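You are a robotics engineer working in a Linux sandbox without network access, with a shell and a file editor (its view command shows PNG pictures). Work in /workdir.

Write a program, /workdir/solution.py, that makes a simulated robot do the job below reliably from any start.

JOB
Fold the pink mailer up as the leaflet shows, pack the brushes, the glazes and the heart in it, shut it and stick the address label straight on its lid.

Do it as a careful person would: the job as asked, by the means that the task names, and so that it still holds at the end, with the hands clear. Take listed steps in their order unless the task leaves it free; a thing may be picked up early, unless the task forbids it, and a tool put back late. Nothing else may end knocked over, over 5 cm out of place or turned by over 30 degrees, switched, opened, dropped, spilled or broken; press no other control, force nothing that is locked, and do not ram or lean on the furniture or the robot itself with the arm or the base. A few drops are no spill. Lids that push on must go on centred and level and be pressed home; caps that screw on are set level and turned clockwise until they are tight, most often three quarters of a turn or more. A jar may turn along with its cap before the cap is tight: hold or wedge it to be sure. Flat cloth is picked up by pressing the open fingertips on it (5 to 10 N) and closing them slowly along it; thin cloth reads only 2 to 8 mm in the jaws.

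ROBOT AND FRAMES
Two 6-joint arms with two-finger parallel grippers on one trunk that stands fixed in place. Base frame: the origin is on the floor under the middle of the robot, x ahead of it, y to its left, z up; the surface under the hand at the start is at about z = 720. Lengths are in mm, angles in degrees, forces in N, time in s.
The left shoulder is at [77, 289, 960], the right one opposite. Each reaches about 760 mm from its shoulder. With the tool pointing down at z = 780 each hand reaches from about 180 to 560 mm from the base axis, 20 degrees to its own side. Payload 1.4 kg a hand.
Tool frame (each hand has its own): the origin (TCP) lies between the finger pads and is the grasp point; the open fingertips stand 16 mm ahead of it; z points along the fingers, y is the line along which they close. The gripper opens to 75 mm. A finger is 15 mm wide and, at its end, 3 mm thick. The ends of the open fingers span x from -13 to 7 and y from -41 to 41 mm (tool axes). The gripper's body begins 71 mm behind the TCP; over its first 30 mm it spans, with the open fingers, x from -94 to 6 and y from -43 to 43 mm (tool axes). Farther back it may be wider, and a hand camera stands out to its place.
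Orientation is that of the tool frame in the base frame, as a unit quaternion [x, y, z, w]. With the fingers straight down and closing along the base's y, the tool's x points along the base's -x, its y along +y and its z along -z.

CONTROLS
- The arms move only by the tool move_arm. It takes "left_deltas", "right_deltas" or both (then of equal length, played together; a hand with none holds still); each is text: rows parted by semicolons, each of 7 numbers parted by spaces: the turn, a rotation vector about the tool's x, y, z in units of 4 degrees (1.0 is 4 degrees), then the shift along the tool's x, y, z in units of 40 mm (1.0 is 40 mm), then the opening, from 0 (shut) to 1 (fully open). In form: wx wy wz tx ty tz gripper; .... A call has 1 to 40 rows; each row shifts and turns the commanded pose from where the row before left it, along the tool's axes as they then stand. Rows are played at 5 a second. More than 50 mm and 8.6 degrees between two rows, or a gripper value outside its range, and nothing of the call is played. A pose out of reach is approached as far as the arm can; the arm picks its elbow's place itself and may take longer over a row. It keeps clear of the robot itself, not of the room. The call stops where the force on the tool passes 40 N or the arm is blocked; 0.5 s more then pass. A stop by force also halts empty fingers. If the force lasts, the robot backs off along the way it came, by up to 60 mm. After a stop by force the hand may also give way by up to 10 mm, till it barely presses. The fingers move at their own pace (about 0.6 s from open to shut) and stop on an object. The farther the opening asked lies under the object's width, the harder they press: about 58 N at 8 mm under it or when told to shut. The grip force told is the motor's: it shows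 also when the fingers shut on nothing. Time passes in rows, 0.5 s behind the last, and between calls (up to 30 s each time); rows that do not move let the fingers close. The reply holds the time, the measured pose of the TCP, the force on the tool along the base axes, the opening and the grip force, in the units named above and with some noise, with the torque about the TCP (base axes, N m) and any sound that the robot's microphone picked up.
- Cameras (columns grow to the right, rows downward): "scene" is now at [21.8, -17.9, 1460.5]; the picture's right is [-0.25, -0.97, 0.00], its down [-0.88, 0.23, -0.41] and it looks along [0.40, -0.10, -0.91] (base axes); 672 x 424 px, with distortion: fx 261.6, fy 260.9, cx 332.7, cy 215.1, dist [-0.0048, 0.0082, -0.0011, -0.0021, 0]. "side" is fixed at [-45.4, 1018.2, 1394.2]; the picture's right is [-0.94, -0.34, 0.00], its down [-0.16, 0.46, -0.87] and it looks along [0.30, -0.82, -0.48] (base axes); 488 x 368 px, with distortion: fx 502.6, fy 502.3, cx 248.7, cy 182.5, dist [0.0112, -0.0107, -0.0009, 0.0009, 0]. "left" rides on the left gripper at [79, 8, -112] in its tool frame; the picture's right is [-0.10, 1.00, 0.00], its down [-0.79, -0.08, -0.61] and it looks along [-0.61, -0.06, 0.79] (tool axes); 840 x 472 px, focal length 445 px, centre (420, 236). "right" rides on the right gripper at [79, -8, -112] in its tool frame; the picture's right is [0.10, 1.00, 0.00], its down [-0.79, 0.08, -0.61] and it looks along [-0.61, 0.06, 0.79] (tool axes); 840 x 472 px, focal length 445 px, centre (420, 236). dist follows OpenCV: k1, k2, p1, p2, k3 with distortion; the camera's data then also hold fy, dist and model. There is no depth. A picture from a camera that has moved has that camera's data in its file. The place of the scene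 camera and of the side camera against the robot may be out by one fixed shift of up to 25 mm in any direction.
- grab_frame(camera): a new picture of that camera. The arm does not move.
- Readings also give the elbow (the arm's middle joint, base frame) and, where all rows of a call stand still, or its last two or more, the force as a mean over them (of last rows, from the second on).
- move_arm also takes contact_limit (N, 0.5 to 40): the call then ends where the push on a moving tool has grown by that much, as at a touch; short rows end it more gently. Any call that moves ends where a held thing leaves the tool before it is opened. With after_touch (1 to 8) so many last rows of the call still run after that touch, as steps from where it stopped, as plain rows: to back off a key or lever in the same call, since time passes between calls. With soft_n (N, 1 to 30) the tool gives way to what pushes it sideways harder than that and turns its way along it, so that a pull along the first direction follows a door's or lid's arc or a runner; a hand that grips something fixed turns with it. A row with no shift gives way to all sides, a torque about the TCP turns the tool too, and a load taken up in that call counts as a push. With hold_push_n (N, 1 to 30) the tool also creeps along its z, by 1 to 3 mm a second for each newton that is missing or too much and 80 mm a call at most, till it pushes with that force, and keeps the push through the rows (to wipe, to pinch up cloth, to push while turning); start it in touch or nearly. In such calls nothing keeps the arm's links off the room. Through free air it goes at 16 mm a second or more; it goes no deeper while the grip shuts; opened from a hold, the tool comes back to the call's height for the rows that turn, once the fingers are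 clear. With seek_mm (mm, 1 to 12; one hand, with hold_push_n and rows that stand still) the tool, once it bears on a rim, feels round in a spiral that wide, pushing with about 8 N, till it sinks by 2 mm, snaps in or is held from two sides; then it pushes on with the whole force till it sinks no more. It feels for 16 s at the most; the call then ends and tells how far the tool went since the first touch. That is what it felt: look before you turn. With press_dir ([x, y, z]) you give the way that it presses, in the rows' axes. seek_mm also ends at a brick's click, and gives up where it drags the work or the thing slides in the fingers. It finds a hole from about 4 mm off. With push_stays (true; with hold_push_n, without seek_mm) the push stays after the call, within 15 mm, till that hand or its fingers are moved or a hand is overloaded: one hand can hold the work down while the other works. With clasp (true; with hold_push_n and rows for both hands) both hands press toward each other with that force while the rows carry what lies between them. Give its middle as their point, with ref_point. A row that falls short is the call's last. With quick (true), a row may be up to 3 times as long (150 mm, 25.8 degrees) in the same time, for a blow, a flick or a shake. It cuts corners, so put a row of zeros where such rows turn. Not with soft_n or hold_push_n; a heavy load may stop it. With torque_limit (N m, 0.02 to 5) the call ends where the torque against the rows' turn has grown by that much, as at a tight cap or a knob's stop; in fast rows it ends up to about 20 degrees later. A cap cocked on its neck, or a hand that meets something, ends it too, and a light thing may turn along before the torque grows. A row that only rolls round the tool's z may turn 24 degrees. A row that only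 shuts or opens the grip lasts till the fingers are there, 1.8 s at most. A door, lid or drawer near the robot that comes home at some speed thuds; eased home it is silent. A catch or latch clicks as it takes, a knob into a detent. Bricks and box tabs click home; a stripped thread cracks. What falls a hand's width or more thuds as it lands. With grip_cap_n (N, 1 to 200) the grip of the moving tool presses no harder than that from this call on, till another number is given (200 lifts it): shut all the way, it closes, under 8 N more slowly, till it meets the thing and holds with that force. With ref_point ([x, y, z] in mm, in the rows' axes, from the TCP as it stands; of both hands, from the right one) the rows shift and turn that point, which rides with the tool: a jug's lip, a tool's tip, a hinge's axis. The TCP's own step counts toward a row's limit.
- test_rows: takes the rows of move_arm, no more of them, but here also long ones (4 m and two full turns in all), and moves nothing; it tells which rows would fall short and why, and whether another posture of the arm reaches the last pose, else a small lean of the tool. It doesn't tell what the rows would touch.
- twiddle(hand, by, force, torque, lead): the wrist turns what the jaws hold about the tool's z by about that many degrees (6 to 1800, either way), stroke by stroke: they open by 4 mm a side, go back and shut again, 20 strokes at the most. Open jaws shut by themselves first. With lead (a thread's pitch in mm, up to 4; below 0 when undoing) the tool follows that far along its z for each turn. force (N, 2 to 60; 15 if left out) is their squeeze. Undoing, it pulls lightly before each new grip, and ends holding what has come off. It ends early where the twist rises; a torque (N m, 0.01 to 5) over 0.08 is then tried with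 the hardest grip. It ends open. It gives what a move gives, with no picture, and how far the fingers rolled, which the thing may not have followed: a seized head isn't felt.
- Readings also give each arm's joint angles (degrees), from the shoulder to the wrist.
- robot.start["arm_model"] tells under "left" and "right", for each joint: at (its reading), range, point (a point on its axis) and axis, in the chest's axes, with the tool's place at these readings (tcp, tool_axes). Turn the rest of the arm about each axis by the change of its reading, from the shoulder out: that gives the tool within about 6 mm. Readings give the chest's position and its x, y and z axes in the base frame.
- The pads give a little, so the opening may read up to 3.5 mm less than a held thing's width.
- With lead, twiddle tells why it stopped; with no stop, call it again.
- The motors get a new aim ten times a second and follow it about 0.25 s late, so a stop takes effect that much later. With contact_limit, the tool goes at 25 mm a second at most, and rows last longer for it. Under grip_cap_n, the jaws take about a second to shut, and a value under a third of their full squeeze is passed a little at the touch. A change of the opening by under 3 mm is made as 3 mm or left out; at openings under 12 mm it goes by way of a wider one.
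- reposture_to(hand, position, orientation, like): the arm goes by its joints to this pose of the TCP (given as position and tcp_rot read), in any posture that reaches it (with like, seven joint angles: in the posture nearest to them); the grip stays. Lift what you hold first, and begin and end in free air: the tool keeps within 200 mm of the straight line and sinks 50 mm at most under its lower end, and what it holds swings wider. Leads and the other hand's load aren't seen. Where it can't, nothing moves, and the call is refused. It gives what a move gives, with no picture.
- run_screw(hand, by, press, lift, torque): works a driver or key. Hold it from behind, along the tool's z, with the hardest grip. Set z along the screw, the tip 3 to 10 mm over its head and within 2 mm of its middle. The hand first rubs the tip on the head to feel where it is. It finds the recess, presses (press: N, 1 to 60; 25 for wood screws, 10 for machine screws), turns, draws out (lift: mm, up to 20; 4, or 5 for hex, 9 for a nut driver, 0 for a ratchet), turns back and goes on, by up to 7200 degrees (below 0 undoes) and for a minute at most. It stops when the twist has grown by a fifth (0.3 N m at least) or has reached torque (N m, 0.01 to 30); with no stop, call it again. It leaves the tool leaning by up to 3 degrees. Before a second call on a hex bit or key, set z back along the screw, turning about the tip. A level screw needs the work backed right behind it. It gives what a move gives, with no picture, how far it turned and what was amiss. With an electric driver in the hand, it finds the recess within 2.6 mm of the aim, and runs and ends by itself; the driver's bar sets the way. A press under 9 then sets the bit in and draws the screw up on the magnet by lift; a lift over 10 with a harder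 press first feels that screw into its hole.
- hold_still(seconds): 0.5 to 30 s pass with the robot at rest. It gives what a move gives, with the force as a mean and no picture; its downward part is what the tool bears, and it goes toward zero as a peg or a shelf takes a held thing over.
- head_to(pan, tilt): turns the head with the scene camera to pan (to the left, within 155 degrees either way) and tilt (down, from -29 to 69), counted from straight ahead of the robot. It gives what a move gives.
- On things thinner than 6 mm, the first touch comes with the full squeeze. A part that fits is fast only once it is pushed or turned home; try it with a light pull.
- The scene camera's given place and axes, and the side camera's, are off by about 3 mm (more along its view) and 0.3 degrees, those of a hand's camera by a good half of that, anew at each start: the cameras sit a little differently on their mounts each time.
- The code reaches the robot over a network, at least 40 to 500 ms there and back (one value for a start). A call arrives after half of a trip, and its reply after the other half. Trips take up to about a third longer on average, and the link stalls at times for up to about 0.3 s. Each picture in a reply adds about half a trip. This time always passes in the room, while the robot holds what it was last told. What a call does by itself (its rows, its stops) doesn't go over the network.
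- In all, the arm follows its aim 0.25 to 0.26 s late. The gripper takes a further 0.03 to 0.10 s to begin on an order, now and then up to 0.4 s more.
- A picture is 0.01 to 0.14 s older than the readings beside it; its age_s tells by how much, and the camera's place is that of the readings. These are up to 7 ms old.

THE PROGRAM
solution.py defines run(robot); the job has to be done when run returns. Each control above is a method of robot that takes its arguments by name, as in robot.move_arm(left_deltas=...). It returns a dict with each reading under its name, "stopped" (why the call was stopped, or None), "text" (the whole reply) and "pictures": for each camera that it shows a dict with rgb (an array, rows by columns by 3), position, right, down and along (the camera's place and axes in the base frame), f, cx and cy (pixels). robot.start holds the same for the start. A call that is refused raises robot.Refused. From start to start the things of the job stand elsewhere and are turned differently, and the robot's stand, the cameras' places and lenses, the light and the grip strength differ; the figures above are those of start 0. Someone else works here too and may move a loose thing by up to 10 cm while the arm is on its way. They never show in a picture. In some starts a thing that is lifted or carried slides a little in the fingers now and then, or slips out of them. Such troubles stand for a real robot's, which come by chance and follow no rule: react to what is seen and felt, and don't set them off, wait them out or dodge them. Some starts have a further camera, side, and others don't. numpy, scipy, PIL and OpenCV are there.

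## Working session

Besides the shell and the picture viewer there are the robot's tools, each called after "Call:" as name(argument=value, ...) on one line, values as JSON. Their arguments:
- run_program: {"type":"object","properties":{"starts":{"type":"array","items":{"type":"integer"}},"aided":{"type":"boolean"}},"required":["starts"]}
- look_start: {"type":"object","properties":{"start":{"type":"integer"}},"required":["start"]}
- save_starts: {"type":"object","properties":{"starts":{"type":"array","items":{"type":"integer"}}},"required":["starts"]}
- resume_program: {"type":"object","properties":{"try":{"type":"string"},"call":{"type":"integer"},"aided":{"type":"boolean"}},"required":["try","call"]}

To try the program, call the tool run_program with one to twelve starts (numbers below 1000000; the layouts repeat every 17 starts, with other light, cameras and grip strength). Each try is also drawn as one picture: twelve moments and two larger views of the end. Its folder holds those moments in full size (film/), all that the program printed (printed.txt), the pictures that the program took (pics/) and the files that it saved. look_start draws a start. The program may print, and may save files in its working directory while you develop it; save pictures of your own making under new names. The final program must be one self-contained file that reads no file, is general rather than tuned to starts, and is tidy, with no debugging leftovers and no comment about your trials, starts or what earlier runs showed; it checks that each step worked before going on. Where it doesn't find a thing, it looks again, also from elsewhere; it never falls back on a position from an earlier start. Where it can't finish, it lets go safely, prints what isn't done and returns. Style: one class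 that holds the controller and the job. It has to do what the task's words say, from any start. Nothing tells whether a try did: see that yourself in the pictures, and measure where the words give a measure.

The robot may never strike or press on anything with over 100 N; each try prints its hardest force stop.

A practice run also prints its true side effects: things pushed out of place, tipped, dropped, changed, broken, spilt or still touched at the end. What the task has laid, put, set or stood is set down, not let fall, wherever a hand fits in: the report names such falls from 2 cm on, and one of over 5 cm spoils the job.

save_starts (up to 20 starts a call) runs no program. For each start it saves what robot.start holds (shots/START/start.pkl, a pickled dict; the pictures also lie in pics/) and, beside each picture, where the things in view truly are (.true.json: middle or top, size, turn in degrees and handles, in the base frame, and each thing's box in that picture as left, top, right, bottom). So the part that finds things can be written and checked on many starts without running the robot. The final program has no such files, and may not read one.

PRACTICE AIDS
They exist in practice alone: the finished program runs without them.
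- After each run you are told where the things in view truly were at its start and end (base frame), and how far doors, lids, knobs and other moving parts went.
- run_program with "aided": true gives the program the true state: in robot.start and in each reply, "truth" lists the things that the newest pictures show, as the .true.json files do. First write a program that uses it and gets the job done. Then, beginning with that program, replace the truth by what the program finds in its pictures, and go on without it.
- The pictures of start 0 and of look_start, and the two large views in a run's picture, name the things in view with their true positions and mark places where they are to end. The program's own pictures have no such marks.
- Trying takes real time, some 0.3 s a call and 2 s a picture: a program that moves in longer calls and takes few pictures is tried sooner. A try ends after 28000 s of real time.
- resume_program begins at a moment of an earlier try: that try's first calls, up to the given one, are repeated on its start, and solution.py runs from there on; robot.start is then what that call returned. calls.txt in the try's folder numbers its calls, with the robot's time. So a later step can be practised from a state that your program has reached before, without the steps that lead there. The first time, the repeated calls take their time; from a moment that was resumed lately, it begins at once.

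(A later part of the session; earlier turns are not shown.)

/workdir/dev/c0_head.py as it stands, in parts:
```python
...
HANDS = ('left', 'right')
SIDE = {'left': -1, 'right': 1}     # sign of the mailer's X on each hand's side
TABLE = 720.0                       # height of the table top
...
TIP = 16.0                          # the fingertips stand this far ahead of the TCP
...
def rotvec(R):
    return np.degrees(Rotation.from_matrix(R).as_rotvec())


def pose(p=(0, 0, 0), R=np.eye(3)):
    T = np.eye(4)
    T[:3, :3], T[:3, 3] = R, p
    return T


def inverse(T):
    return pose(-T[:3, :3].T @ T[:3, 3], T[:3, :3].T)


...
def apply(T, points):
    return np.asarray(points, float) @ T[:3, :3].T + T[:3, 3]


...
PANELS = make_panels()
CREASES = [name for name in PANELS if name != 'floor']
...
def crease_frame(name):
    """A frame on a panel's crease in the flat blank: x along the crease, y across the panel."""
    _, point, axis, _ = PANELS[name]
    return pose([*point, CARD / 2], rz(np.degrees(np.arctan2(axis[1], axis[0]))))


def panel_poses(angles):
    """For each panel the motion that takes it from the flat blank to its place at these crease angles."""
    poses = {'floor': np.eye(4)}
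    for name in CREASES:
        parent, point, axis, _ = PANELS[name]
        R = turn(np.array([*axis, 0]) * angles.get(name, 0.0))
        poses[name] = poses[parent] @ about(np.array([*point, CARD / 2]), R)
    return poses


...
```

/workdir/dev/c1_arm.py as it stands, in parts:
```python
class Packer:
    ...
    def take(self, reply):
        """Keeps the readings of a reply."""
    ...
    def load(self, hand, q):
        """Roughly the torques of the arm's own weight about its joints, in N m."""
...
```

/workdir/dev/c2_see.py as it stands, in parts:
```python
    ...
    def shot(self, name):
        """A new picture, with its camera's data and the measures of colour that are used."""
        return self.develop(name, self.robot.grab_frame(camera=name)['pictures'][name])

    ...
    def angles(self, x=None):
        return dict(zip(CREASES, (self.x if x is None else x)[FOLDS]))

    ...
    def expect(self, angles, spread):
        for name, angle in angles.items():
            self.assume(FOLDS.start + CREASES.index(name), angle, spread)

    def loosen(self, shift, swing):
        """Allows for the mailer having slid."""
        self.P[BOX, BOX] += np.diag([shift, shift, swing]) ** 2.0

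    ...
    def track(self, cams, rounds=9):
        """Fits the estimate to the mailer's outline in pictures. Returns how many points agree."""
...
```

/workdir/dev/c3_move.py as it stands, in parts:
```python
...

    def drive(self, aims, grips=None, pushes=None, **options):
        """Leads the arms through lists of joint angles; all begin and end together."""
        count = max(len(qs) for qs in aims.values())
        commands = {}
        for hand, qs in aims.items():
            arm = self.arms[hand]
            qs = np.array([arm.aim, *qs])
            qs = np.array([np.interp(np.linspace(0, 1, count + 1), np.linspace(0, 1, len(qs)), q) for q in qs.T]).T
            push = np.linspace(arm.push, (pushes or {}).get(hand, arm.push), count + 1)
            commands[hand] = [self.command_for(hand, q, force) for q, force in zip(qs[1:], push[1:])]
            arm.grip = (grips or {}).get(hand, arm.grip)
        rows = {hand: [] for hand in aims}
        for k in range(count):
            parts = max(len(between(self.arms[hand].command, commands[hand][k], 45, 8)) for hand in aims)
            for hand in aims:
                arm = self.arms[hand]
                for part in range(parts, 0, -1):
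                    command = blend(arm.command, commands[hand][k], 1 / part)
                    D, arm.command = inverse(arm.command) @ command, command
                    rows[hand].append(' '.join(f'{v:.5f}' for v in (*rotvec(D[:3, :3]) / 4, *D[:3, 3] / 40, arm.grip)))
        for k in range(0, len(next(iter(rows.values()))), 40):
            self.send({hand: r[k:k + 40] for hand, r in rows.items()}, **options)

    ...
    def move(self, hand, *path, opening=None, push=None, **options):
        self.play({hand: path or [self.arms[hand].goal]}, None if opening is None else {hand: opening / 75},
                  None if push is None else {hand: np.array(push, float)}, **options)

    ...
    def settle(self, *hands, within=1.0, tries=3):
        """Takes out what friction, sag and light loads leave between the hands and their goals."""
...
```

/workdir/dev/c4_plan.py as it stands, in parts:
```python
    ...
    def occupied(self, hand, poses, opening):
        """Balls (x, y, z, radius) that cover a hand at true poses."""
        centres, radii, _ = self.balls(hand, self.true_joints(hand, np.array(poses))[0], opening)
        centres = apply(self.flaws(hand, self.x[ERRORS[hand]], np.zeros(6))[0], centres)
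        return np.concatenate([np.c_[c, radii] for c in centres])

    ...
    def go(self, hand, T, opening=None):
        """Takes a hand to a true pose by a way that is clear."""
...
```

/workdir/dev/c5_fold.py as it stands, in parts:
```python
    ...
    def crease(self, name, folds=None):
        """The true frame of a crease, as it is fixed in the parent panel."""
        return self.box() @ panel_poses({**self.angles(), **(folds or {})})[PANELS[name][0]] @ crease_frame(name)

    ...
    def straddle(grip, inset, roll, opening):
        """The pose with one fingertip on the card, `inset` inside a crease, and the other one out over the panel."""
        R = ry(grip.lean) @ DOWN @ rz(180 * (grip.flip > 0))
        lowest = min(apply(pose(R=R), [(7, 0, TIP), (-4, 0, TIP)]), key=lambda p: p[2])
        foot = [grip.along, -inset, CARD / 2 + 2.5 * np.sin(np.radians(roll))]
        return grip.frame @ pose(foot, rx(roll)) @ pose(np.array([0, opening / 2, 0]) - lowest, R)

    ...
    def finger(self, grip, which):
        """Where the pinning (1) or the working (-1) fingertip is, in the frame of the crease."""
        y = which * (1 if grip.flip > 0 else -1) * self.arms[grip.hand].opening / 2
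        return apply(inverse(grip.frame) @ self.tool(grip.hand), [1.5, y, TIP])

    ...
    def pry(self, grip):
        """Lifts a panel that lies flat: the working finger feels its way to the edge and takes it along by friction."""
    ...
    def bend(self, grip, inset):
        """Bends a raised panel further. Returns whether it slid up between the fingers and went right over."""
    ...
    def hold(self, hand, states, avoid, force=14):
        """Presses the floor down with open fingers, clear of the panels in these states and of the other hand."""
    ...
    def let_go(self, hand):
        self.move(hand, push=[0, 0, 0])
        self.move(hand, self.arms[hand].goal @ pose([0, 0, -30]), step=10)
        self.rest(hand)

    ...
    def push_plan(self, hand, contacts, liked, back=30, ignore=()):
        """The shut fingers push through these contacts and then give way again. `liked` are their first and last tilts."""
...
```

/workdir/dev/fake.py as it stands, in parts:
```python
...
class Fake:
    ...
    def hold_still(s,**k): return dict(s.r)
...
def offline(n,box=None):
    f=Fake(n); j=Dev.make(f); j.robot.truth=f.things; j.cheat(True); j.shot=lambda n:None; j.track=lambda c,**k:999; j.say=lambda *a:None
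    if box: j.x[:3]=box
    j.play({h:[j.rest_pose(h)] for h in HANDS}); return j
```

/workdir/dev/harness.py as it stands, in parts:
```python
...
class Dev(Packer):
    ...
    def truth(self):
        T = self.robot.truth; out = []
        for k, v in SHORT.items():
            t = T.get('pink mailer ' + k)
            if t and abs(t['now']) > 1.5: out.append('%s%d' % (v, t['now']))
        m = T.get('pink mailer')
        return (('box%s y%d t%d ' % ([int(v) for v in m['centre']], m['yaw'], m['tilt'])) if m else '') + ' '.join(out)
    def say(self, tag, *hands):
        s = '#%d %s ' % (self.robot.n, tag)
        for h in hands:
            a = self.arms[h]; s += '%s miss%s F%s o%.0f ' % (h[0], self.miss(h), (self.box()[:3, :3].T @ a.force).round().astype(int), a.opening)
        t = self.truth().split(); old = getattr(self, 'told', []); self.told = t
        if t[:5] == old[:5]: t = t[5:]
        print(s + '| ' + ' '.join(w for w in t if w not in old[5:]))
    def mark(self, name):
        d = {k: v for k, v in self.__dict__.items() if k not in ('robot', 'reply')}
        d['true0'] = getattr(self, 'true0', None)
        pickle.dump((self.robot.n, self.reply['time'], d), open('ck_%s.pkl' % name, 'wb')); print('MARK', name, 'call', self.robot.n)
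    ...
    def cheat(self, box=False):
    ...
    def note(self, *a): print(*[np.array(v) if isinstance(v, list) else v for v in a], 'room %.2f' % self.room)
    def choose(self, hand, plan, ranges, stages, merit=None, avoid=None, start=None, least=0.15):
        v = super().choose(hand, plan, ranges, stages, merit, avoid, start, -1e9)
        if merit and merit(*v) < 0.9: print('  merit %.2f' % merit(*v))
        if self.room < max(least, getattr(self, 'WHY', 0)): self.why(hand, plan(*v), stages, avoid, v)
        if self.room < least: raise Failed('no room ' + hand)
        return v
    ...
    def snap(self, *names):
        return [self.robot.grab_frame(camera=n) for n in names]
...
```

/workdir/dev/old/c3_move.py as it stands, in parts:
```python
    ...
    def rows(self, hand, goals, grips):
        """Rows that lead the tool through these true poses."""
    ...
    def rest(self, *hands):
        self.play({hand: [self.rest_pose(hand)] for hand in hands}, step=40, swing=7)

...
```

```bash
cd /workdir/dev; cat c4_plan.py c5_fold.py
```

```text
    # ------------------------------------------------------------ planning

    def balls(self, hand, q, opening):
        """Centres and radii of balls that cover a hand and its forearm, and their z in the tool's frame."""
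        T, p, axes = self.chain(hand, q)
        shape = np.vstack([hand_shape(opening), self.arms[hand].cargo])
        centres = shape[:, :3] @ np.swapaxes(T[..., :3, :3], -1, -2) + T[..., None, :3, 3]
        motor = p[..., 4, :] - 40 * SIDE[hand] * axes[..., 4, :]
        arm = [p[..., 4, :], motor, *np.linspace(p[..., 3, :], p[..., 2, :], 6)]
        return (np.concatenate([centres, np.stack(arm, -2)], -2), np.r_[shape[:, 3], 36, 34, 42, 38, 38, 40, 44, 50],
                np.r_[shape[:, 2], np.full(len(arm), -200)])

    def true_joints(self, hand, T):
        """The joint angles that an arm without errors would need for true poses, and the margin left."""
        errors = self.x[ERRORS[hand]]
        base, more = self.flaws(hand, errors, np.array([0, -5, -1, -0.5, 0, 0]))
        q, margin = self.solve(hand, inverse(base) @ T)
        limits = self.arms[hand].limits + more[:, None]
        return q, np.minimum(margin + 3, np.minimum(q - limits[:, 0], limits[:, 1] - q).min(-1))

    def occupied(self, hand, poses, opening):
        """Balls (x, y, z, radius) that cover a hand at true poses."""
        centres, radii, _ = self.balls(hand, self.true_joints(hand, np.array(poses))[0], opening)
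        centres = apply(self.flaws(hand, self.x[ERRORS[hand]], np.zeros(6))[0], centres)
        return np.concatenate([np.c_[c, radii] for c in centres])

    def clearance(self, hand, q, opening, folds=None, touch=False, ignore=(), avoid=None):
        """How freely a hand stands at these joint angles: 0 is in touch, 1 and more is ample room.

        With `touch` the fingertips may touch the mailer ('card') or the table too ('all').
        `avoid` holds the balls of the other arm.
        """
        centres, radii, z = self.balls(hand, q, opening)
        centres = apply(self.flaws(hand, self.x[ERRORS[hand]], np.zeros(6))[0], centres)
        wanted = np.clip(2 + 0.11 * (TIP - z), 2 if touch else 5, 14)
        gap = centres[..., 2] - TABLE
        box = self.box()
        for name, T in panel_poses({**self.angles(), **(folds or {})}).items():
            if name not in ignore:
                HULLS[name].T = box @ T
                gap = np.minimum(gap, distance(HULLS[name], centres))
        if touch:
            gap[..., z > 5] = 99 if touch == 'all' else centres[..., z > 5, 2] - TABLE
        for name, solid in {**self.things, 'plate': PLATE}.items():
            if name not in ignore:
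                gap = np.minimum(gap, distance(solid, centres))
        if avoid is None:
            other = HANDS[1 - HANDS.index(hand)]
            avoid = self.occupied(other, [self.arms[other].goal], self.arms[other].grip * 75)
        near = np.flatnonzero(((avoid[:, :3] + avoid[:, 3:] + 75 > centres.min((0, 1)))
                               & (avoid[:, :3] - avoid[:, 3:] - 75 < centres.max((0, 1)))).all(1))
        for part in np.array_split(near, 1 + len(near) // 100) if len(near) else ():
            apart = cdist(centres.reshape(-1, 3), avoid[part, :3]) - avoid[part, 3]
            gap = np.minimum(gap, apart.min(1).reshape(gap.shape) - 12)
        return ((gap - radii) / wanted).min(-1)

    def choose(self, hand, plan, ranges, stages, merit=None, avoid=None, start=None, least=0.15):
        """The values for which a plan's poses are in reach and have the most room.

        `plan` turns values into one pose for each stage. A range is (lowest, preferred, highest).
        A stage holds the arguments of `clearance`. `merit` rates values on the same scale as room.
        """
        low, liked, high = np.array(ranges, float).T
        span = np.maximum(high - low, 1e-6)
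        values = low + span * self.random.random((100 * len(low), len(low)))
        values[0] = liked if start is None else start
        kept = []
        for spread in np.geomspace(0.2, 0.015, 2 * len(low)):
            q, margin = self.true_joints(hand, np.array([plan(*v) for v in values]))
            jump = np.abs(np.diff(q, axis=1)).max((1, 2), initial=0)
            room = np.minimum(margin.min(1) / 8, (100 - jump) / 8)
            if merit:
                room = np.minimum(room, [merit(*v) for v in values])
            worth = np.argsort(-room)[:150]
            room[np.setdiff1d(np.arange(len(room)), worth)] = -99
            for k, stage in enumerate(stages):
                room[worth] = np.minimum(room[worth], self.clearance(hand, q[worth, k], avoid=avoid, **stage))
            score = np.minimum(room, 1 + 0.03 * np.minimum(room, 3)) - 0.8 * (((values - liked) / span) ** 2).sum(1)
            kept = sorted(kept + list(zip(score, room, values.tolist())), reverse=True)[:5]
            values = np.array([v for _, _, v in kept]).repeat(12, 0)
            values = np.clip(values + spread * span * self.random.normal(size=values.shape), low, high)
        self.room = kept[0][1]
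        if self.room < least:
            raise Failed(f'there is no room for the {hand} hand')
        return kept[0][2]

    def go(self, hand, T, opening=None):
        """Takes a hand to a true pose by a way that is clear."""
        arm = self.arms[hand]
        openings = {arm.grip * 75, arm.grip * 75 if opening is None else opening}
        ends = self.true_joints(hand, np.array([arm.goal, T]))[0]

        def steps(poses):
            qs, margins = self.true_joints(hand, np.array(poses))
            way = [qs[:1]]
            for a, b in zip(qs, qs[1:]):
                way.append(np.linspace(a, b, 2 + int(np.abs((b - a) * [1, 1, 1, 0.6, 0.5, 0.3]).max() / 1.5))[1:])
            return np.concatenate(way), margins[1:-1].min(initial=99)

        def room(qs):
            return np.min([self.clearance(hand, qs, o) for o in openings], 0)

        def routes():
            yield []
            for lift in (40, 90, 160):
                up = pose([0, 0, lift])
                yield from ([up @ T], [up @ arm.goal], [up @ arm.goal, up @ T])
            back = pose([0, 0, -50])
            for via in ([], [self.rest_pose(hand)]):
                yield from (via + [T @ back], [arm.goal @ back] + via, [arm.goal @ back] + via + [T @ back])
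            for _ in range(120):
                a, b = (nudge(np.r_[self.random.normal(0, 45, 3), self.random.normal(0, 8, 3)]) for _ in 'ab')
                up = pose([0, 0, self.random.uniform(0, 120)])
                yield [up @ arm.goal @ a, up @ T @ b]

        enough, best = min(0.9, room(ends).min() - 0.1), (-99, None)
        for via in routes():
            qs, margin = steps([arm.goal, *via, T])
            if margin > 4:
                best = max(best, (room(qs).min(), qs), key=lambda found: found[0])
                if best[0] >= enough:
                    break
        if best[0] < min(0.1, enough):
            raise Failed(f'there is no clear way for the {hand} hand')
        base = self.flaws(hand, self.x[ERRORS[hand]], np.zeros(6))[0]
        goals = base @ self.chain(hand, best[1][2:-1:2])[0]
        arm.goal, arm.trim = T, arm.trim * 0.5
        self.drive({hand: [self.joints_for(hand, G)[0] for G in (*goals, T)]},
                   None if opening is None else {hand: opening / 75})

    @staticmethod
    def rest_pose(hand):
        return pose([300, -SIDE[hand] * 420, 950], DOWN)

    def rest(self, *hands):
        for hand in hands:
            self.go(hand, self.rest_pose(hand))

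    def survey(self):
        """Finds the blank, and measures the errors of both arms against it."""
        self.play({hand: [self.rest_pose(hand)] for hand in HANDS}, step=40, swing=7)
        cam = self.shot('scene')
        score, place = self.search_blank(cam)
        for i, spread in enumerate((30, 30, 4)):
            self.assume(i, place[i], spread)
        self.track([cam])
        for hand in HANDS:
            centre = apply(self.box(), [0, 30, 0])
            heading = np.degrees(np.arctan2(*(centre - self.arms[hand].base)[1::-1]))
            for swing, lean, roll, back in ((0, 15, 0, 170), (-25, 35, 50, 180), (25, 35, -50, 180), (0, 5, 0, 130)):
                def plan(lean, back):
                    return [pose(centre, rz(heading + swing) @ tilted(lean, 0, 0) @ rz(roll)) @ pose([0, 0, -back])]

                values = self.choose(hand, plan, [(0, lean, 65), (120, back, 300)], [dict(opening=75)])
                self.go(hand, plan(*values)[0], 75)
                self.track([self.shot(hand)])
            self.rest(hand)

    # ------------------------------------------------------------ folding

    def crease(self, name, folds=None):
        """The true frame of a crease, as it is fixed in the parent panel."""
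        return self.box() @ panel_poses({**self.angles(), **(folds or {})})[PANELS[name][0]] @ crease_frame(name)

    @staticmethod
    def straddle(grip, inset, roll, opening):
        """The pose with one fingertip on the card, `inset` inside a crease, and the other one out over the panel."""
        R = ry(grip.lean) @ DOWN @ rz(180 * (grip.flip > 0))
        lowest = min(apply(pose(R=R), [(7, 0, TIP), (-4, 0, TIP)]), key=lambda p: p[2])
        foot = [grip.along, -inset, CARD / 2 + 2.5 * np.sin(np.radians(roll))]
        return grip.frame @ pose(foot, rx(roll)) @ pose(np.array([0, opening / 2, 0]) - lowest, R)

    def crimp_grip(self, hand, name, inset):
        """Where along a crease, and how tilted, a hand can work a panel over."""
        corners = apply(inverse(crease_frame(name)), [(*p, 0) for p in PANELS[name][3]])
        width = corners[:, 1].max()
        edge = corners[corners[:, 1] > width - 0.5, 0]
        ends = (edge.min() + 12, edge.max() - 12)
        if name == 'front':
            ends = (25, ends[1]) if hand == 'left' else (ends[0], -25)
        frame = self.crease(name)

        def grip(along, lean, flip, roll):
            return SimpleNamespace(hand=hand, frame=frame, width=width, along=along, lean=lean, flip=flip, roll=roll)

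        def plan(*values):
            g = grip(*values)
            poses = [self.straddle(g, *stage) for stage in ((5, 0, 75), (5, g.roll / 2, 75), (5, g.roll, 75),
                                                            (inset, 0, 75), (inset, g.roll, 75), (inset, g.roll, 10))]
            return [pose([0, 0, 65]) @ poses[0], *poses]

        own = [name] + [child for child in CREASES if PANELS[child][0] == name]
        stages = [dict(opening=o, touch='all', ignore=own) for o in (75, 75, 75, 75, 75, 75, 10)]
        ranges = [(ends[0], np.mean(ends), ends[1]), (-40, 0, 40), (-1, 0, 1), (36, 48, 48)]
        return grip(*self.choose(hand, plan, ranges, stages))

    def finger(self, grip, which):
        """Where the pinning (1) or the working (-1) fingertip is, in the frame of the crease."""
        y = which * (1 if grip.flip > 0 else -1) * self.arms[grip.hand].opening / 2
        return apply(inverse(grip.frame) @ self.tool(grip.hand), [1.5, y, TIP])

    def rock(self, grip, inset, rolls, gap, load=1.0, lift=0.0, **options):
        """Rolls the hand about the pinning fingertip. `gap` is the jaws' width by then."""
        arm = self.arms[grip.hand]
        arm.bearing = np.array([1.5, (1 if grip.flip > 0 else -1) * gap / 2 * load, TIP])
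        stages = np.linspace((rolls[0], arm.opening), (rolls[1], gap), 5)[1:]
        self.move(grip.hand, *[pose([0, 0, lift]) @ self.straddle(grip, inset, *stage) for stage in stages], **options)

    def land(self, grip, inset, roll, gap, force, load):
        """Sets the pinning fingertip down."""
        T = self.straddle(grip, inset, roll, gap)
        self.move(grip.hand, pose([0, 0, 5]) @ T, opening=gap, step=8, grip_cap_n=200)
        self.settle(grip.hand, tries=2)
        self.move(grip.hand, T, step=3)
        self.rock(grip, inset, (roll, roll), gap, load, push=[0, 0, -force])

    def take_off(self, grip, inset):
        self.rock(grip, inset, (grip.roll, grip.roll), 75, opening=75, push=[0, 0, 0])
        self.rock(grip, inset, (grip.roll, 2), 75, lift=7)

    def pry(self, grip):
        """Lifts a panel that lies flat: the working finger feels its way to the edge and takes it along by friction."""
        hand, arm, gap = grip.hand, self.arms[grip.hand], grip.width + 7
        self.land(grip, 2, -2.5, gap, 4, 0)
        self.say('down', hand)
        self.rock(grip, 11, (-2.5, -2.5), gap, 0, push=-2.5 * grip.frame[:3, 1] - [0, 0, 4])
        self.say('swept', hand)
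        inset = -self.finger(grip, 1)[1]
        self.rock(grip, inset, (-2.5, -2.5), gap, 0.4, push=[0, 0, -16])
        self.move(hand, opening=0, grip_cap_n=8)
        self.say('shut', hand)
        grip.frame = grip.frame @ pose([0, self.finger(grip, -1)[1] - grip.width, 0])
        gap, inset = arm.opening, -self.finger(grip, 1)[1]
        self.rock(grip, inset, (-2.5, grip.roll), gap)
        self.say('rolled', hand)
        held = arm.opening > max(gap - 15, 0.7 * grip.width)
        self.take_off(grip, inset)
        self.say('back', hand)
        return held

    def bend(self, grip, inset):
        """Bends a raised panel further. Returns whether it slid up between the fingers and went right over."""
        hand, arm = grip.hand, self.arms[grip.hand]
        self.land(grip, inset, 2, 75, 18, 1)
        self.move(hand, opening=inset + 12, grip_cap_n=10)
        self.say('shut', hand)
        upright = arm.opening < inset + 0.55 * grip.width
        inset = -self.finger(grip, 1)[1]
        self.rock(grip, inset, (2, grip.roll), arm.grip * 75 if upright else arm.opening)
        self.say('rolled', hand)
        if upright:
            self.rock(grip, inset, (grip.roll, grip.roll), 4 + 0.25 * inset, opening=0, grip_cap_n=14)
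            self.take(self.robot.hold_still(seconds=2))
            self.say('over', hand)
            self.rock(grip, inset, (grip.roll, 2), 75, opening=75)
            self.rock(grip, inset, (2, 2), 75, push=[0, 0, 0])
            self.rock(grip, inset, (2, 2), 75, lift=7)
        else:
            self.take_off(grip, inset)
        self.say('back', hand)
        return upright

    def crimp(self, hand, name, insets):
        """Breaks a crease with one hand: one finger pins the card down, the other one works the panel over."""
        arm, grip = self.arms[hand], self.crimp_grip(hand, name, insets[-1])
        self.note('crimp', hand, name, [grip.along, grip.lean, grip.flip, grip.roll])
        self.go(hand, pose([0, 0, 65]) @ self.straddle(grip, insets[0], 0, 75), 75)
        self.loosen(2, 0.7)
        self.track([self.shot(hand)])
        grip.frame = self.crease(name)
        if any(self.pry(grip) for _ in range(3)):
            for inset in insets:
                any(self.bend(grip, inset) for _ in range(5))
        arm.bearing = np.array([1.5, 0, TIP])
        self.move(hand, pose([0, 0, 60]) @ arm.goal, step=10, grip_cap_n=200)
        self.say('off', hand)

    def hold(self, hand, states, avoid, force=14):
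        """Presses the floor down with open fingers, clear of the panels in these states and of the other hand."""
        opening = 60

        def plan(x, y, heading, lean):
            T = self.standing(rz(heading) @ tilted(lean, 0, 0), apply(self.box(), [x, y, CARD]))
            return [T @ pose([0, 0, -30])] + [T] * len(states)

        s = SIDE[hand]
        ranges = [np.sort([-20 * s, 50 * s, 70 * s]), (-35, 0, 35), (-150, 50 * s, 150), (-45, 10, 55)]
        stages = [dict(opening=opening)] + [dict(opening=opening, touch='all', folds=state) for state in states]
        values = self.choose(hand, plan, ranges, stages, avoid=avoid)
        self.note('hold', hand, values)
        above, T = plan(*values)[:2]
        self.go(hand, above, opening)
        self.move(hand, T, step=6)
        self.move(hand, push=[0, 0, -force])
        self.say('held', hand)

    @staticmethod
    def standing(R, point):
        """The pose in which the lowest corner of the fingertips is on a point."""
        return pose(point - min(apply(pose(R=R), [(7, 0, TIP), (-4, 0, TIP)]), key=lambda p: p[2]), R)

    def let_go(self, hand):
        self.move(hand, push=[0, 0, 0])
        self.move(hand, self.arms[hand].goal @ pose([0, 0, -30]), step=10)
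        self.rest(hand)

    def contact(self, name, state, stretch, depth=16, upper=False):
        """Where a panel can be pushed: under a stretch of its edge, with the fingertips up to `depth` from it."""
        frame = self.box() @ panel_poses({**self.angles(), **state})[name]
        R = frame[:3, :3] @ crease_frame(name)[:3, :3]
        return SimpleNamespace(name=name, state=state, depth=depth, out=R[:, 1], way=R[:, 2] * (-1 if upper else 1),
                               ends=apply(frame, [(*p, CARD * upper) for p in stretch]))

    @staticmethod
    def touching(contact, share, R):
        """The pose in which the shut fingers, turned by R, touch a panel at a contact."""
        p = (SHUT_TIP - [1.5, 0, TIP]) @ R.T
        out, high = p @ contact.out, p @ contact.way
        edge = [1 - share, share] @ contact.ends
        lag = 14 if contact.way[2] < 0.5 else np.clip(edge[2] - TABLE - 6, 3, 14)
        depth = out[high > lag].min(initial=contact.depth)
        tip = edge - depth * contact.out - high[out <= depth + 1e-6].max(initial=0) * contact.way
        return pose(tip - R @ [1.5, 0, TIP] - np.clip(10 - depth, 0, 5) * contact.out, R), depth

    def push_plan(self, hand, contacts, liked, back=30, ignore=()):
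        """The shut fingers push through these contacts and then give way again. `liked` are their first and last tilts."""
        def plan(share, twist, more, *tilts):
            poses = []
            for contact, part in zip(contacts, np.linspace(0, 1, len(contacts))):
                poses.append(self.touching(contact, share, tilted(*[1 - part, part] @ np.reshape(tilts, (2, 2)), twist + part * more))[0])
            near = pose(7 * contacts[0].out - contacts[0].way) @ poses[0]
            off = pose(-back * contacts[-1].way) @ poses[-1]
            return [near @ pose([0, 0, -35]), near, *poses, off, off @ pose([0, 0, -35])]

        def merit(share, twist, more, *tilts):
            return (self.touching(contacts[0], share, tilted(*tilts[:2], twist))[1] + 2) / 7

        ranges = [(0, 0.5, 1), (-200, 30 * SIDE[hand], 200), (-90, 0, 90)]
        ranges += [(-65, v, 65) for x, y in liked for v in self.box()[:2, :2] @ [x, y]]
        stages = [dict(opening=0, touch='card', folds=c.state, ignore=[c.name, *ignore])
                  for c in (*contacts[:1] * 2, *contacts, *contacts[-1:] * 2)]
        return plan, ranges, stages, merit
```

```bash
cd /workdir/dev; cat harness.py e10.py e11.py mk.sh mont.py fake.py dry.py; ls ../runs
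```

```text
import pickle, os, glob, json, time as _time
np.set_printoptions(precision=1, suppress=True, linewidth=190)
SHORT = {'front wall': 'F', 'back wall': 'B', 'lid': 'L', 'tuck flap': 'T', 'left front ear': 'lfe', 'left back ear': 'lbe', 'right front ear': 'rfe', 'right back ear': 'rbe',
         'left outer wall': 'lo', 'left wall top': 'lt', 'left inner wall': 'li', 'right outer wall': 'ro', 'right wall top': 'rt', 'right inner wall': 'ri', 'left lid wing': 'lw', 'right lid wing': 'rw'}
LONG = {'F': 'front', 'B': 'back', 'L': 'lid', 'T': 'flap', 'lfe': 'left front ear', 'lbe': 'left back ear', 'rfe': 'right front ear', 'rbe': 'right back ear', 'lo': 'left outer', 'lt': 'left top', 'li': 'left inner',
        'ro': 'right outer', 'rt': 'right top', 'ri': 'right inner', 'lw': 'left wing', 'rw': 'right wing'}
class Counter:
    def __init__(s, robot, n=0): s.r, s.n, s.start, s.Refused, s.truth, s.extra = robot, n, robot.start, robot.Refused, {}, []
    def __getattr__(s, k):
        def f(**kw):
            r = getattr(s.r, k)(**kw); s.n += 1
            if r.get('truth'): s.truth.update({t['name']: t for t in r['truth']})
            if k != 'grab_frame' and k != 'test_rows':
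                ex = [l for l in r['text'].split('\n') if l and not l.startswith(('left_', 'right_', 'chest', 'head', 'time', 'left joints', 'right joints'))]
                if ex or r['stopped']: print('  !%d' % s.n, r['stopped'], ex)
            return r
        return f
class Dev(Packer):
    LOGQ = []
    def send(self, rows, **o):
        super().send(rows, **o)
        for h in rows:
            a = self.arms[h]; Dev.LOGQ.append((h, self.robot.n, a.aim, a.trim, a.drag, self.solve(h, a.command)[0], a.q, a.push, a.force))
    def truth(self):
        T = self.robot.truth; out = []
        for k, v in SHORT.items():
            t = T.get('pink mailer ' + k)
            if t and abs(t['now']) > 1.5: out.append('%s%d' % (v, t['now']))
        m = T.get('pink mailer')
        return (('box%s y%d t%d ' % ([int(v) for v in m['centre']], m['yaw'], m['tilt'])) if m else '') + ' '.join(out)
    def say(self, tag, *hands):
        s = '#%d %s ' % (self.robot.n, tag)
        for h in hands:
            a = self.arms[h]; s += '%s miss%s F%s o%.0f ' % (h[0], self.miss(h), (self.box()[:3, :3].T @ a.force).round().astype(int), a.opening)
        t = self.truth().split(); old = getattr(self, 'told', []); self.told = t
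        if t[:5] == old[:5]: t = t[5:]
        print(s + '| ' + ' '.join(w for w in t if w not in old[5:]))
    def mark(self, name):
        d = {k: v for k, v in self.__dict__.items() if k not in ('robot', 'reply')}
        d['true0'] = getattr(self, 'true0', None)
        pickle.dump((self.robot.n, self.reply['time'], d), open('ck_%s.pkl' % name, 'wb')); print('MARK', name, 'call', self.robot.n)
    @classmethod
    def make(cls, robot, ck=None):
        if ck is None: return cls(Counter(robot))
        n, t, d = pickle.load(open(ck, 'rb')); j = cls.__new__(cls); j.__dict__.update(d); j.robot = Counter(robot, n); j.reply = robot.start
        return j
    def cheat(self, box=False):
        T = self.robot.truth
        for k, v in SHORT.items():
            t = T.get('pink mailer ' + k)
            if t: self.expect({LONG[v]: t['now']}, 0.5)
        for n in ('goods board', 'label feeder', 'brushes', 'glazes', 'heart'):
            if n in T:
                t = T[n]; self.things[n] = block(pose([*t['centre'][:2], 0], rz(t['yaw'])), *t['size'][:2], *t['foot_top_z'])
        if box:
            t = T['pink mailer']
            for i, v in enumerate((*t['centre'][:2], t['yaw'])): self.assume(i, v, 1)
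    def note(self, *a): print(*[np.array(v) if isinstance(v, list) else v for v in a], 'room %.2f' % self.room)
    def choose(self, hand, plan, ranges, stages, merit=None, avoid=None, start=None, least=0.15):
        v = super().choose(hand, plan, ranges, stages, merit, avoid, start, -1e9)
        if merit and merit(*v) < 0.9: print('  merit %.2f' % merit(*v))
        if self.room < max(least, getattr(self, 'WHY', 0)): self.why(hand, plan(*v), stages, avoid, v)
        if self.room < least: raise Failed('no room ' + hand)
        return v
    def why(self, hand, poses, stages, avoid, v):
        q, m = self.true_joints(hand, np.array(poses)); out = []
        for k, st in enumerate(stages):
            c = self.clearance(hand, q[k:k + 1], avoid=avoid, **st)[0]; s = '%d:' % k
            if m[k] < 6: s += ' lim%.0f %s' % (m[k], q[k].astype(int))
            if c < 0.7:
                s += ' c%.1f' % c
                for n in [*PANELS, *self.things, 'plate']:
                    if self.clearance(hand, q[k:k + 1], avoid=avoid, **{**st, 'ignore': [*st.get('ignore', ()), n]})[0] > c + 0.01: s += ' ' + n; break
                else: s += ' arm' if self.clearance(hand, q[k:k + 1], avoid=np.array([[0, 0, 9e3, 1.]]), **st)[0] > c + 0.01 else ' table?'
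            if len(s) > 3: out.append(s)
        print('  why', hand, np.array(v), 'room %.2f' % self.room, '; '.join(out))
    def ang(self, short):
        k = [k for k, v in SHORT.items() if v == short][0]; return self.robot.truth['pink mailer ' + k]['now']
    def snap(self, *names):
        return [self.robot.grab_frame(camera=n) for n in names]
    def done(self): pickle.dump(Dev.LOGQ, open('logq.pkl', 'wb'))
def run(robot):
    j = Dev.make(robot, CK)
    try: experiment(j)
    except Failed as e:
        import traceback; print('FAILED', e, [(f.name, f.lineno) for f in traceback.extract_tb(e.__traceback__)][1:], 'room', getattr(j, 'room', None)); j.snap('scene'); print(j.truth())
    finally: j.done()
CK='/workdir/runs/019_start8/ck_front45.pkl'
def experiment(j):
    hand='right'
    states=[{'front':a} for a in (j.angles()['front'],70,90,105,115,125,135,150)]
    P=lambda: j.push_plan('right',[j.contact('front',s,[(15,-121.9),(30,-121.9)],depth=14) for s in states],[(-10,15),(-15,0)],back=45)
    plan,ranges,stages,merit=P(); v=j.choose('right',plan,ranges,stages,merit); j.hold('left',[{},{'front':90},{'front':135},{'front':150}],j.occupied('right',plan(*v),0),force=22)
    v=j.choose(hand,plan,ranges,stages,merit); j.note('push',v)
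    path=plan(*v); j.go(hand,path[0],0); j.move(hand,path[1],step=6); j.settle(hand,tries=1); j.say('near',hand)
    for k,T in enumerate(path[2:-2]):
        way=j.contact('front',states[k],[(15,-121.9),(30,-121.9)]).way
        j.move(hand,T,push=way*min(k*1.5,4.5),step=8); j.say('%d tip %s'%(states[k]['front'],apply(inverse(j.box())@j.tool(hand),[1.5,0,TIP])),hand)
    j.move(hand,push=way*9); j.say('9N',hand)
    j.snap('left','right','scene'); print(j.truth())
    j.move(hand,*path[-2:],push=[0,0,0],step=8); j.say('off',hand)
def DRY(j): j.expect({'front':45,'right wing':15},1)
CK='/workdir/runs/012_start8/ck_cal.pkl'
def experiment(j):
    j.snap('scene')
    j.crimp('right','right wing',(5,42)); j.cheat(True)
    j.crimp('right','front',(5,38)); j.cheat(True); j.rest('right')
    j.crimp('left','left inner',(6,)); j.cheat(True)
    j.snap('scene'); print(j.truth())
#!/bin/bash
cd /workdir/dev; cat c[0-9]_*.py harness.py $1 > ../solution.py; python3 -m py_compile ../solution.py
import sys,glob,os
from PIL import Image, ImageDraw
# usage: mont.py run cols scale [crop x0,y0,x1,y1] patterns...
run=sys.argv[1]
d=sorted(glob.glob('/workdir/runs/%s*'%run))[-1] if run!='last' else sorted(glob.glob('/workdir/runs/*'))[-1]
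cols=int(sys.argv[2]); w=int(sys.argv[3]); rest=sys.argv[4:]
crop=None
if rest and rest[0].count(',')==3: crop=tuple(int(v) for v in rest[0].split(',')); rest=rest[1:]
fs=[]
for p in rest: fs+=sorted(glob.glob(d+'/'+p))
ims=[]
for f in fs:
    m=Image.open(f).convert('RGB')
    if f.endswith(('left.png','right.png')): m=m.rotate(180)
    if crop: m=m.crop(crop)
    m=m.resize((w,int(m.height*w/m.width)),Image.LANCZOS)
    ImageDraw.Draw(m).text((3,3),os.path.basename(f),fill=(255,255,0)); ims.append(m)
h=max(m.height for m in ims); rows=(len(ims)+cols-1)//cols
W=Image.new('RGB',(cols*w,rows*h))
for i,m in enumerate(ims): W.paste(m,((i%cols)*w,(i//cols)*h))
W.save('/tmp/m.png'); print(d,len(ims),W.size)
"""offline stand-in robot: ideal kinematics, no physics; for syntax/planner checks"""
import pickle,json,glob,sys,time,os
exec(''.join(open(f).read() for f in sorted(glob.glob('/workdir/dev/c[0-9]_*.py')))+open('/workdir/dev/harness.py').read())
class Fake:
    Refused=RuntimeError
    def __init__(s,n):
        s.start=pickle.load(open(f'/workdir/shots/{n}/start.pkl','rb')); s.r=dict(s.start); s.j=Packer(s)
        s.T={h:s.j.arms[h].read for h in HANDS}; s.things={}
        for f in glob.glob(f'/workdir/shots/{n}/pics/*.true.json'):
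            for t in json.load(open(f))['things']: s.things[t['name']]=t
        g=s.things.get('glazes')
        if 'goods board' not in s.things and g: s.things['goods board']=dict(name='goods board',centre=g['centre'],size=[170,240,10],yaw=g['yaw'],foot_top_z=[720,730])
        l=s.things.get('address label')
        if 'label feeder' not in s.things and l: s.things['label feeder']=dict(name='label feeder',centre=apply(pose(l['centre'],rz(l['yaw'])),[0,44.8,0]),size=[120,118,75],yaw=l['yaw'],foot_top_z=[720,795])
    def move_arm(s,**k):
        for h in HANDS:
            if h+'_deltas' in k:
                for row in k[h+'_deltas'].split(';'):
                    v=np.array(row.split(),float); assert np.linalg.norm(v[:3])*4<8.6 and np.linalg.norm(v[3:6])*40<50
                    s.T[h]=s.T[h]@pose(v[3:6]*40,turn(v[:3]*4))
                q=s.j.solve(h,s.T[h])[0]
                s.r.update({h+'_joint angles':list(np.insert(q,2,0)),h+'_position':s.T[h][:3,3],h+'_tcp_rot':Rotation.from_matrix(s.T[h][:3,:3]).as_quat(),h+'_opening':v[6]*75})
        s.r.update(stopped=None,text=''); return dict(s.r)
    def hold_still(s,**k): return dict(s.r)
    def grab_frame(s,**k): return {}
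def offline(n,box=None):
    f=Fake(n); j=Dev.make(f); j.robot.truth=f.things; j.cheat(True); j.shot=lambda n:None; j.track=lambda c,**k:999; j.say=lambda *a:None
    if box: j.x[:3]=box
    j.play({h:[j.rest_pose(h)] for h in HANDS}); return j
exec(open('fake.py').read()); exec(open(sys.argv[1]).read())
for n in sys.argv[2:]:
    j=offline(int(n)); j.mark=lambda n:None; j.survey=lambda:None; j.cheat=lambda *a:None
    if 'DRY' in globals(): DRY(j)
    experiment(j)
002_start9
003_start9
004_start2
004_start28
004_start7
004_start8
005_start8
006_start8
007_start8
008_start8
009_start8
010_start8
011_start22
011_start8
012_start8
013_start8
014_start8
015_start8
016_start8
017_start8
018_start8
019_start8
020_start8
021_start8
022_start8
023_start8
```

View /workdir/start0/pics/000_scene.png

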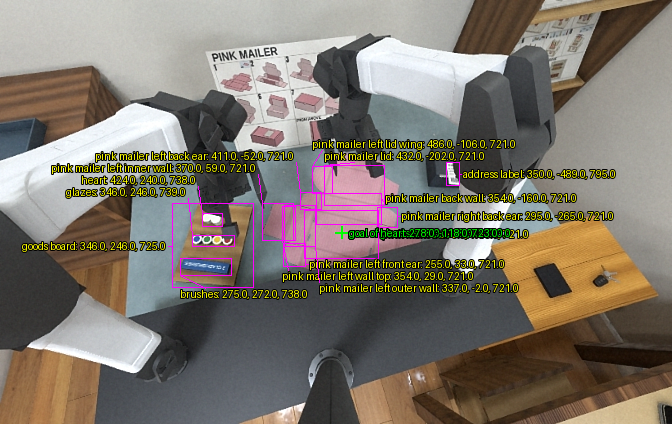

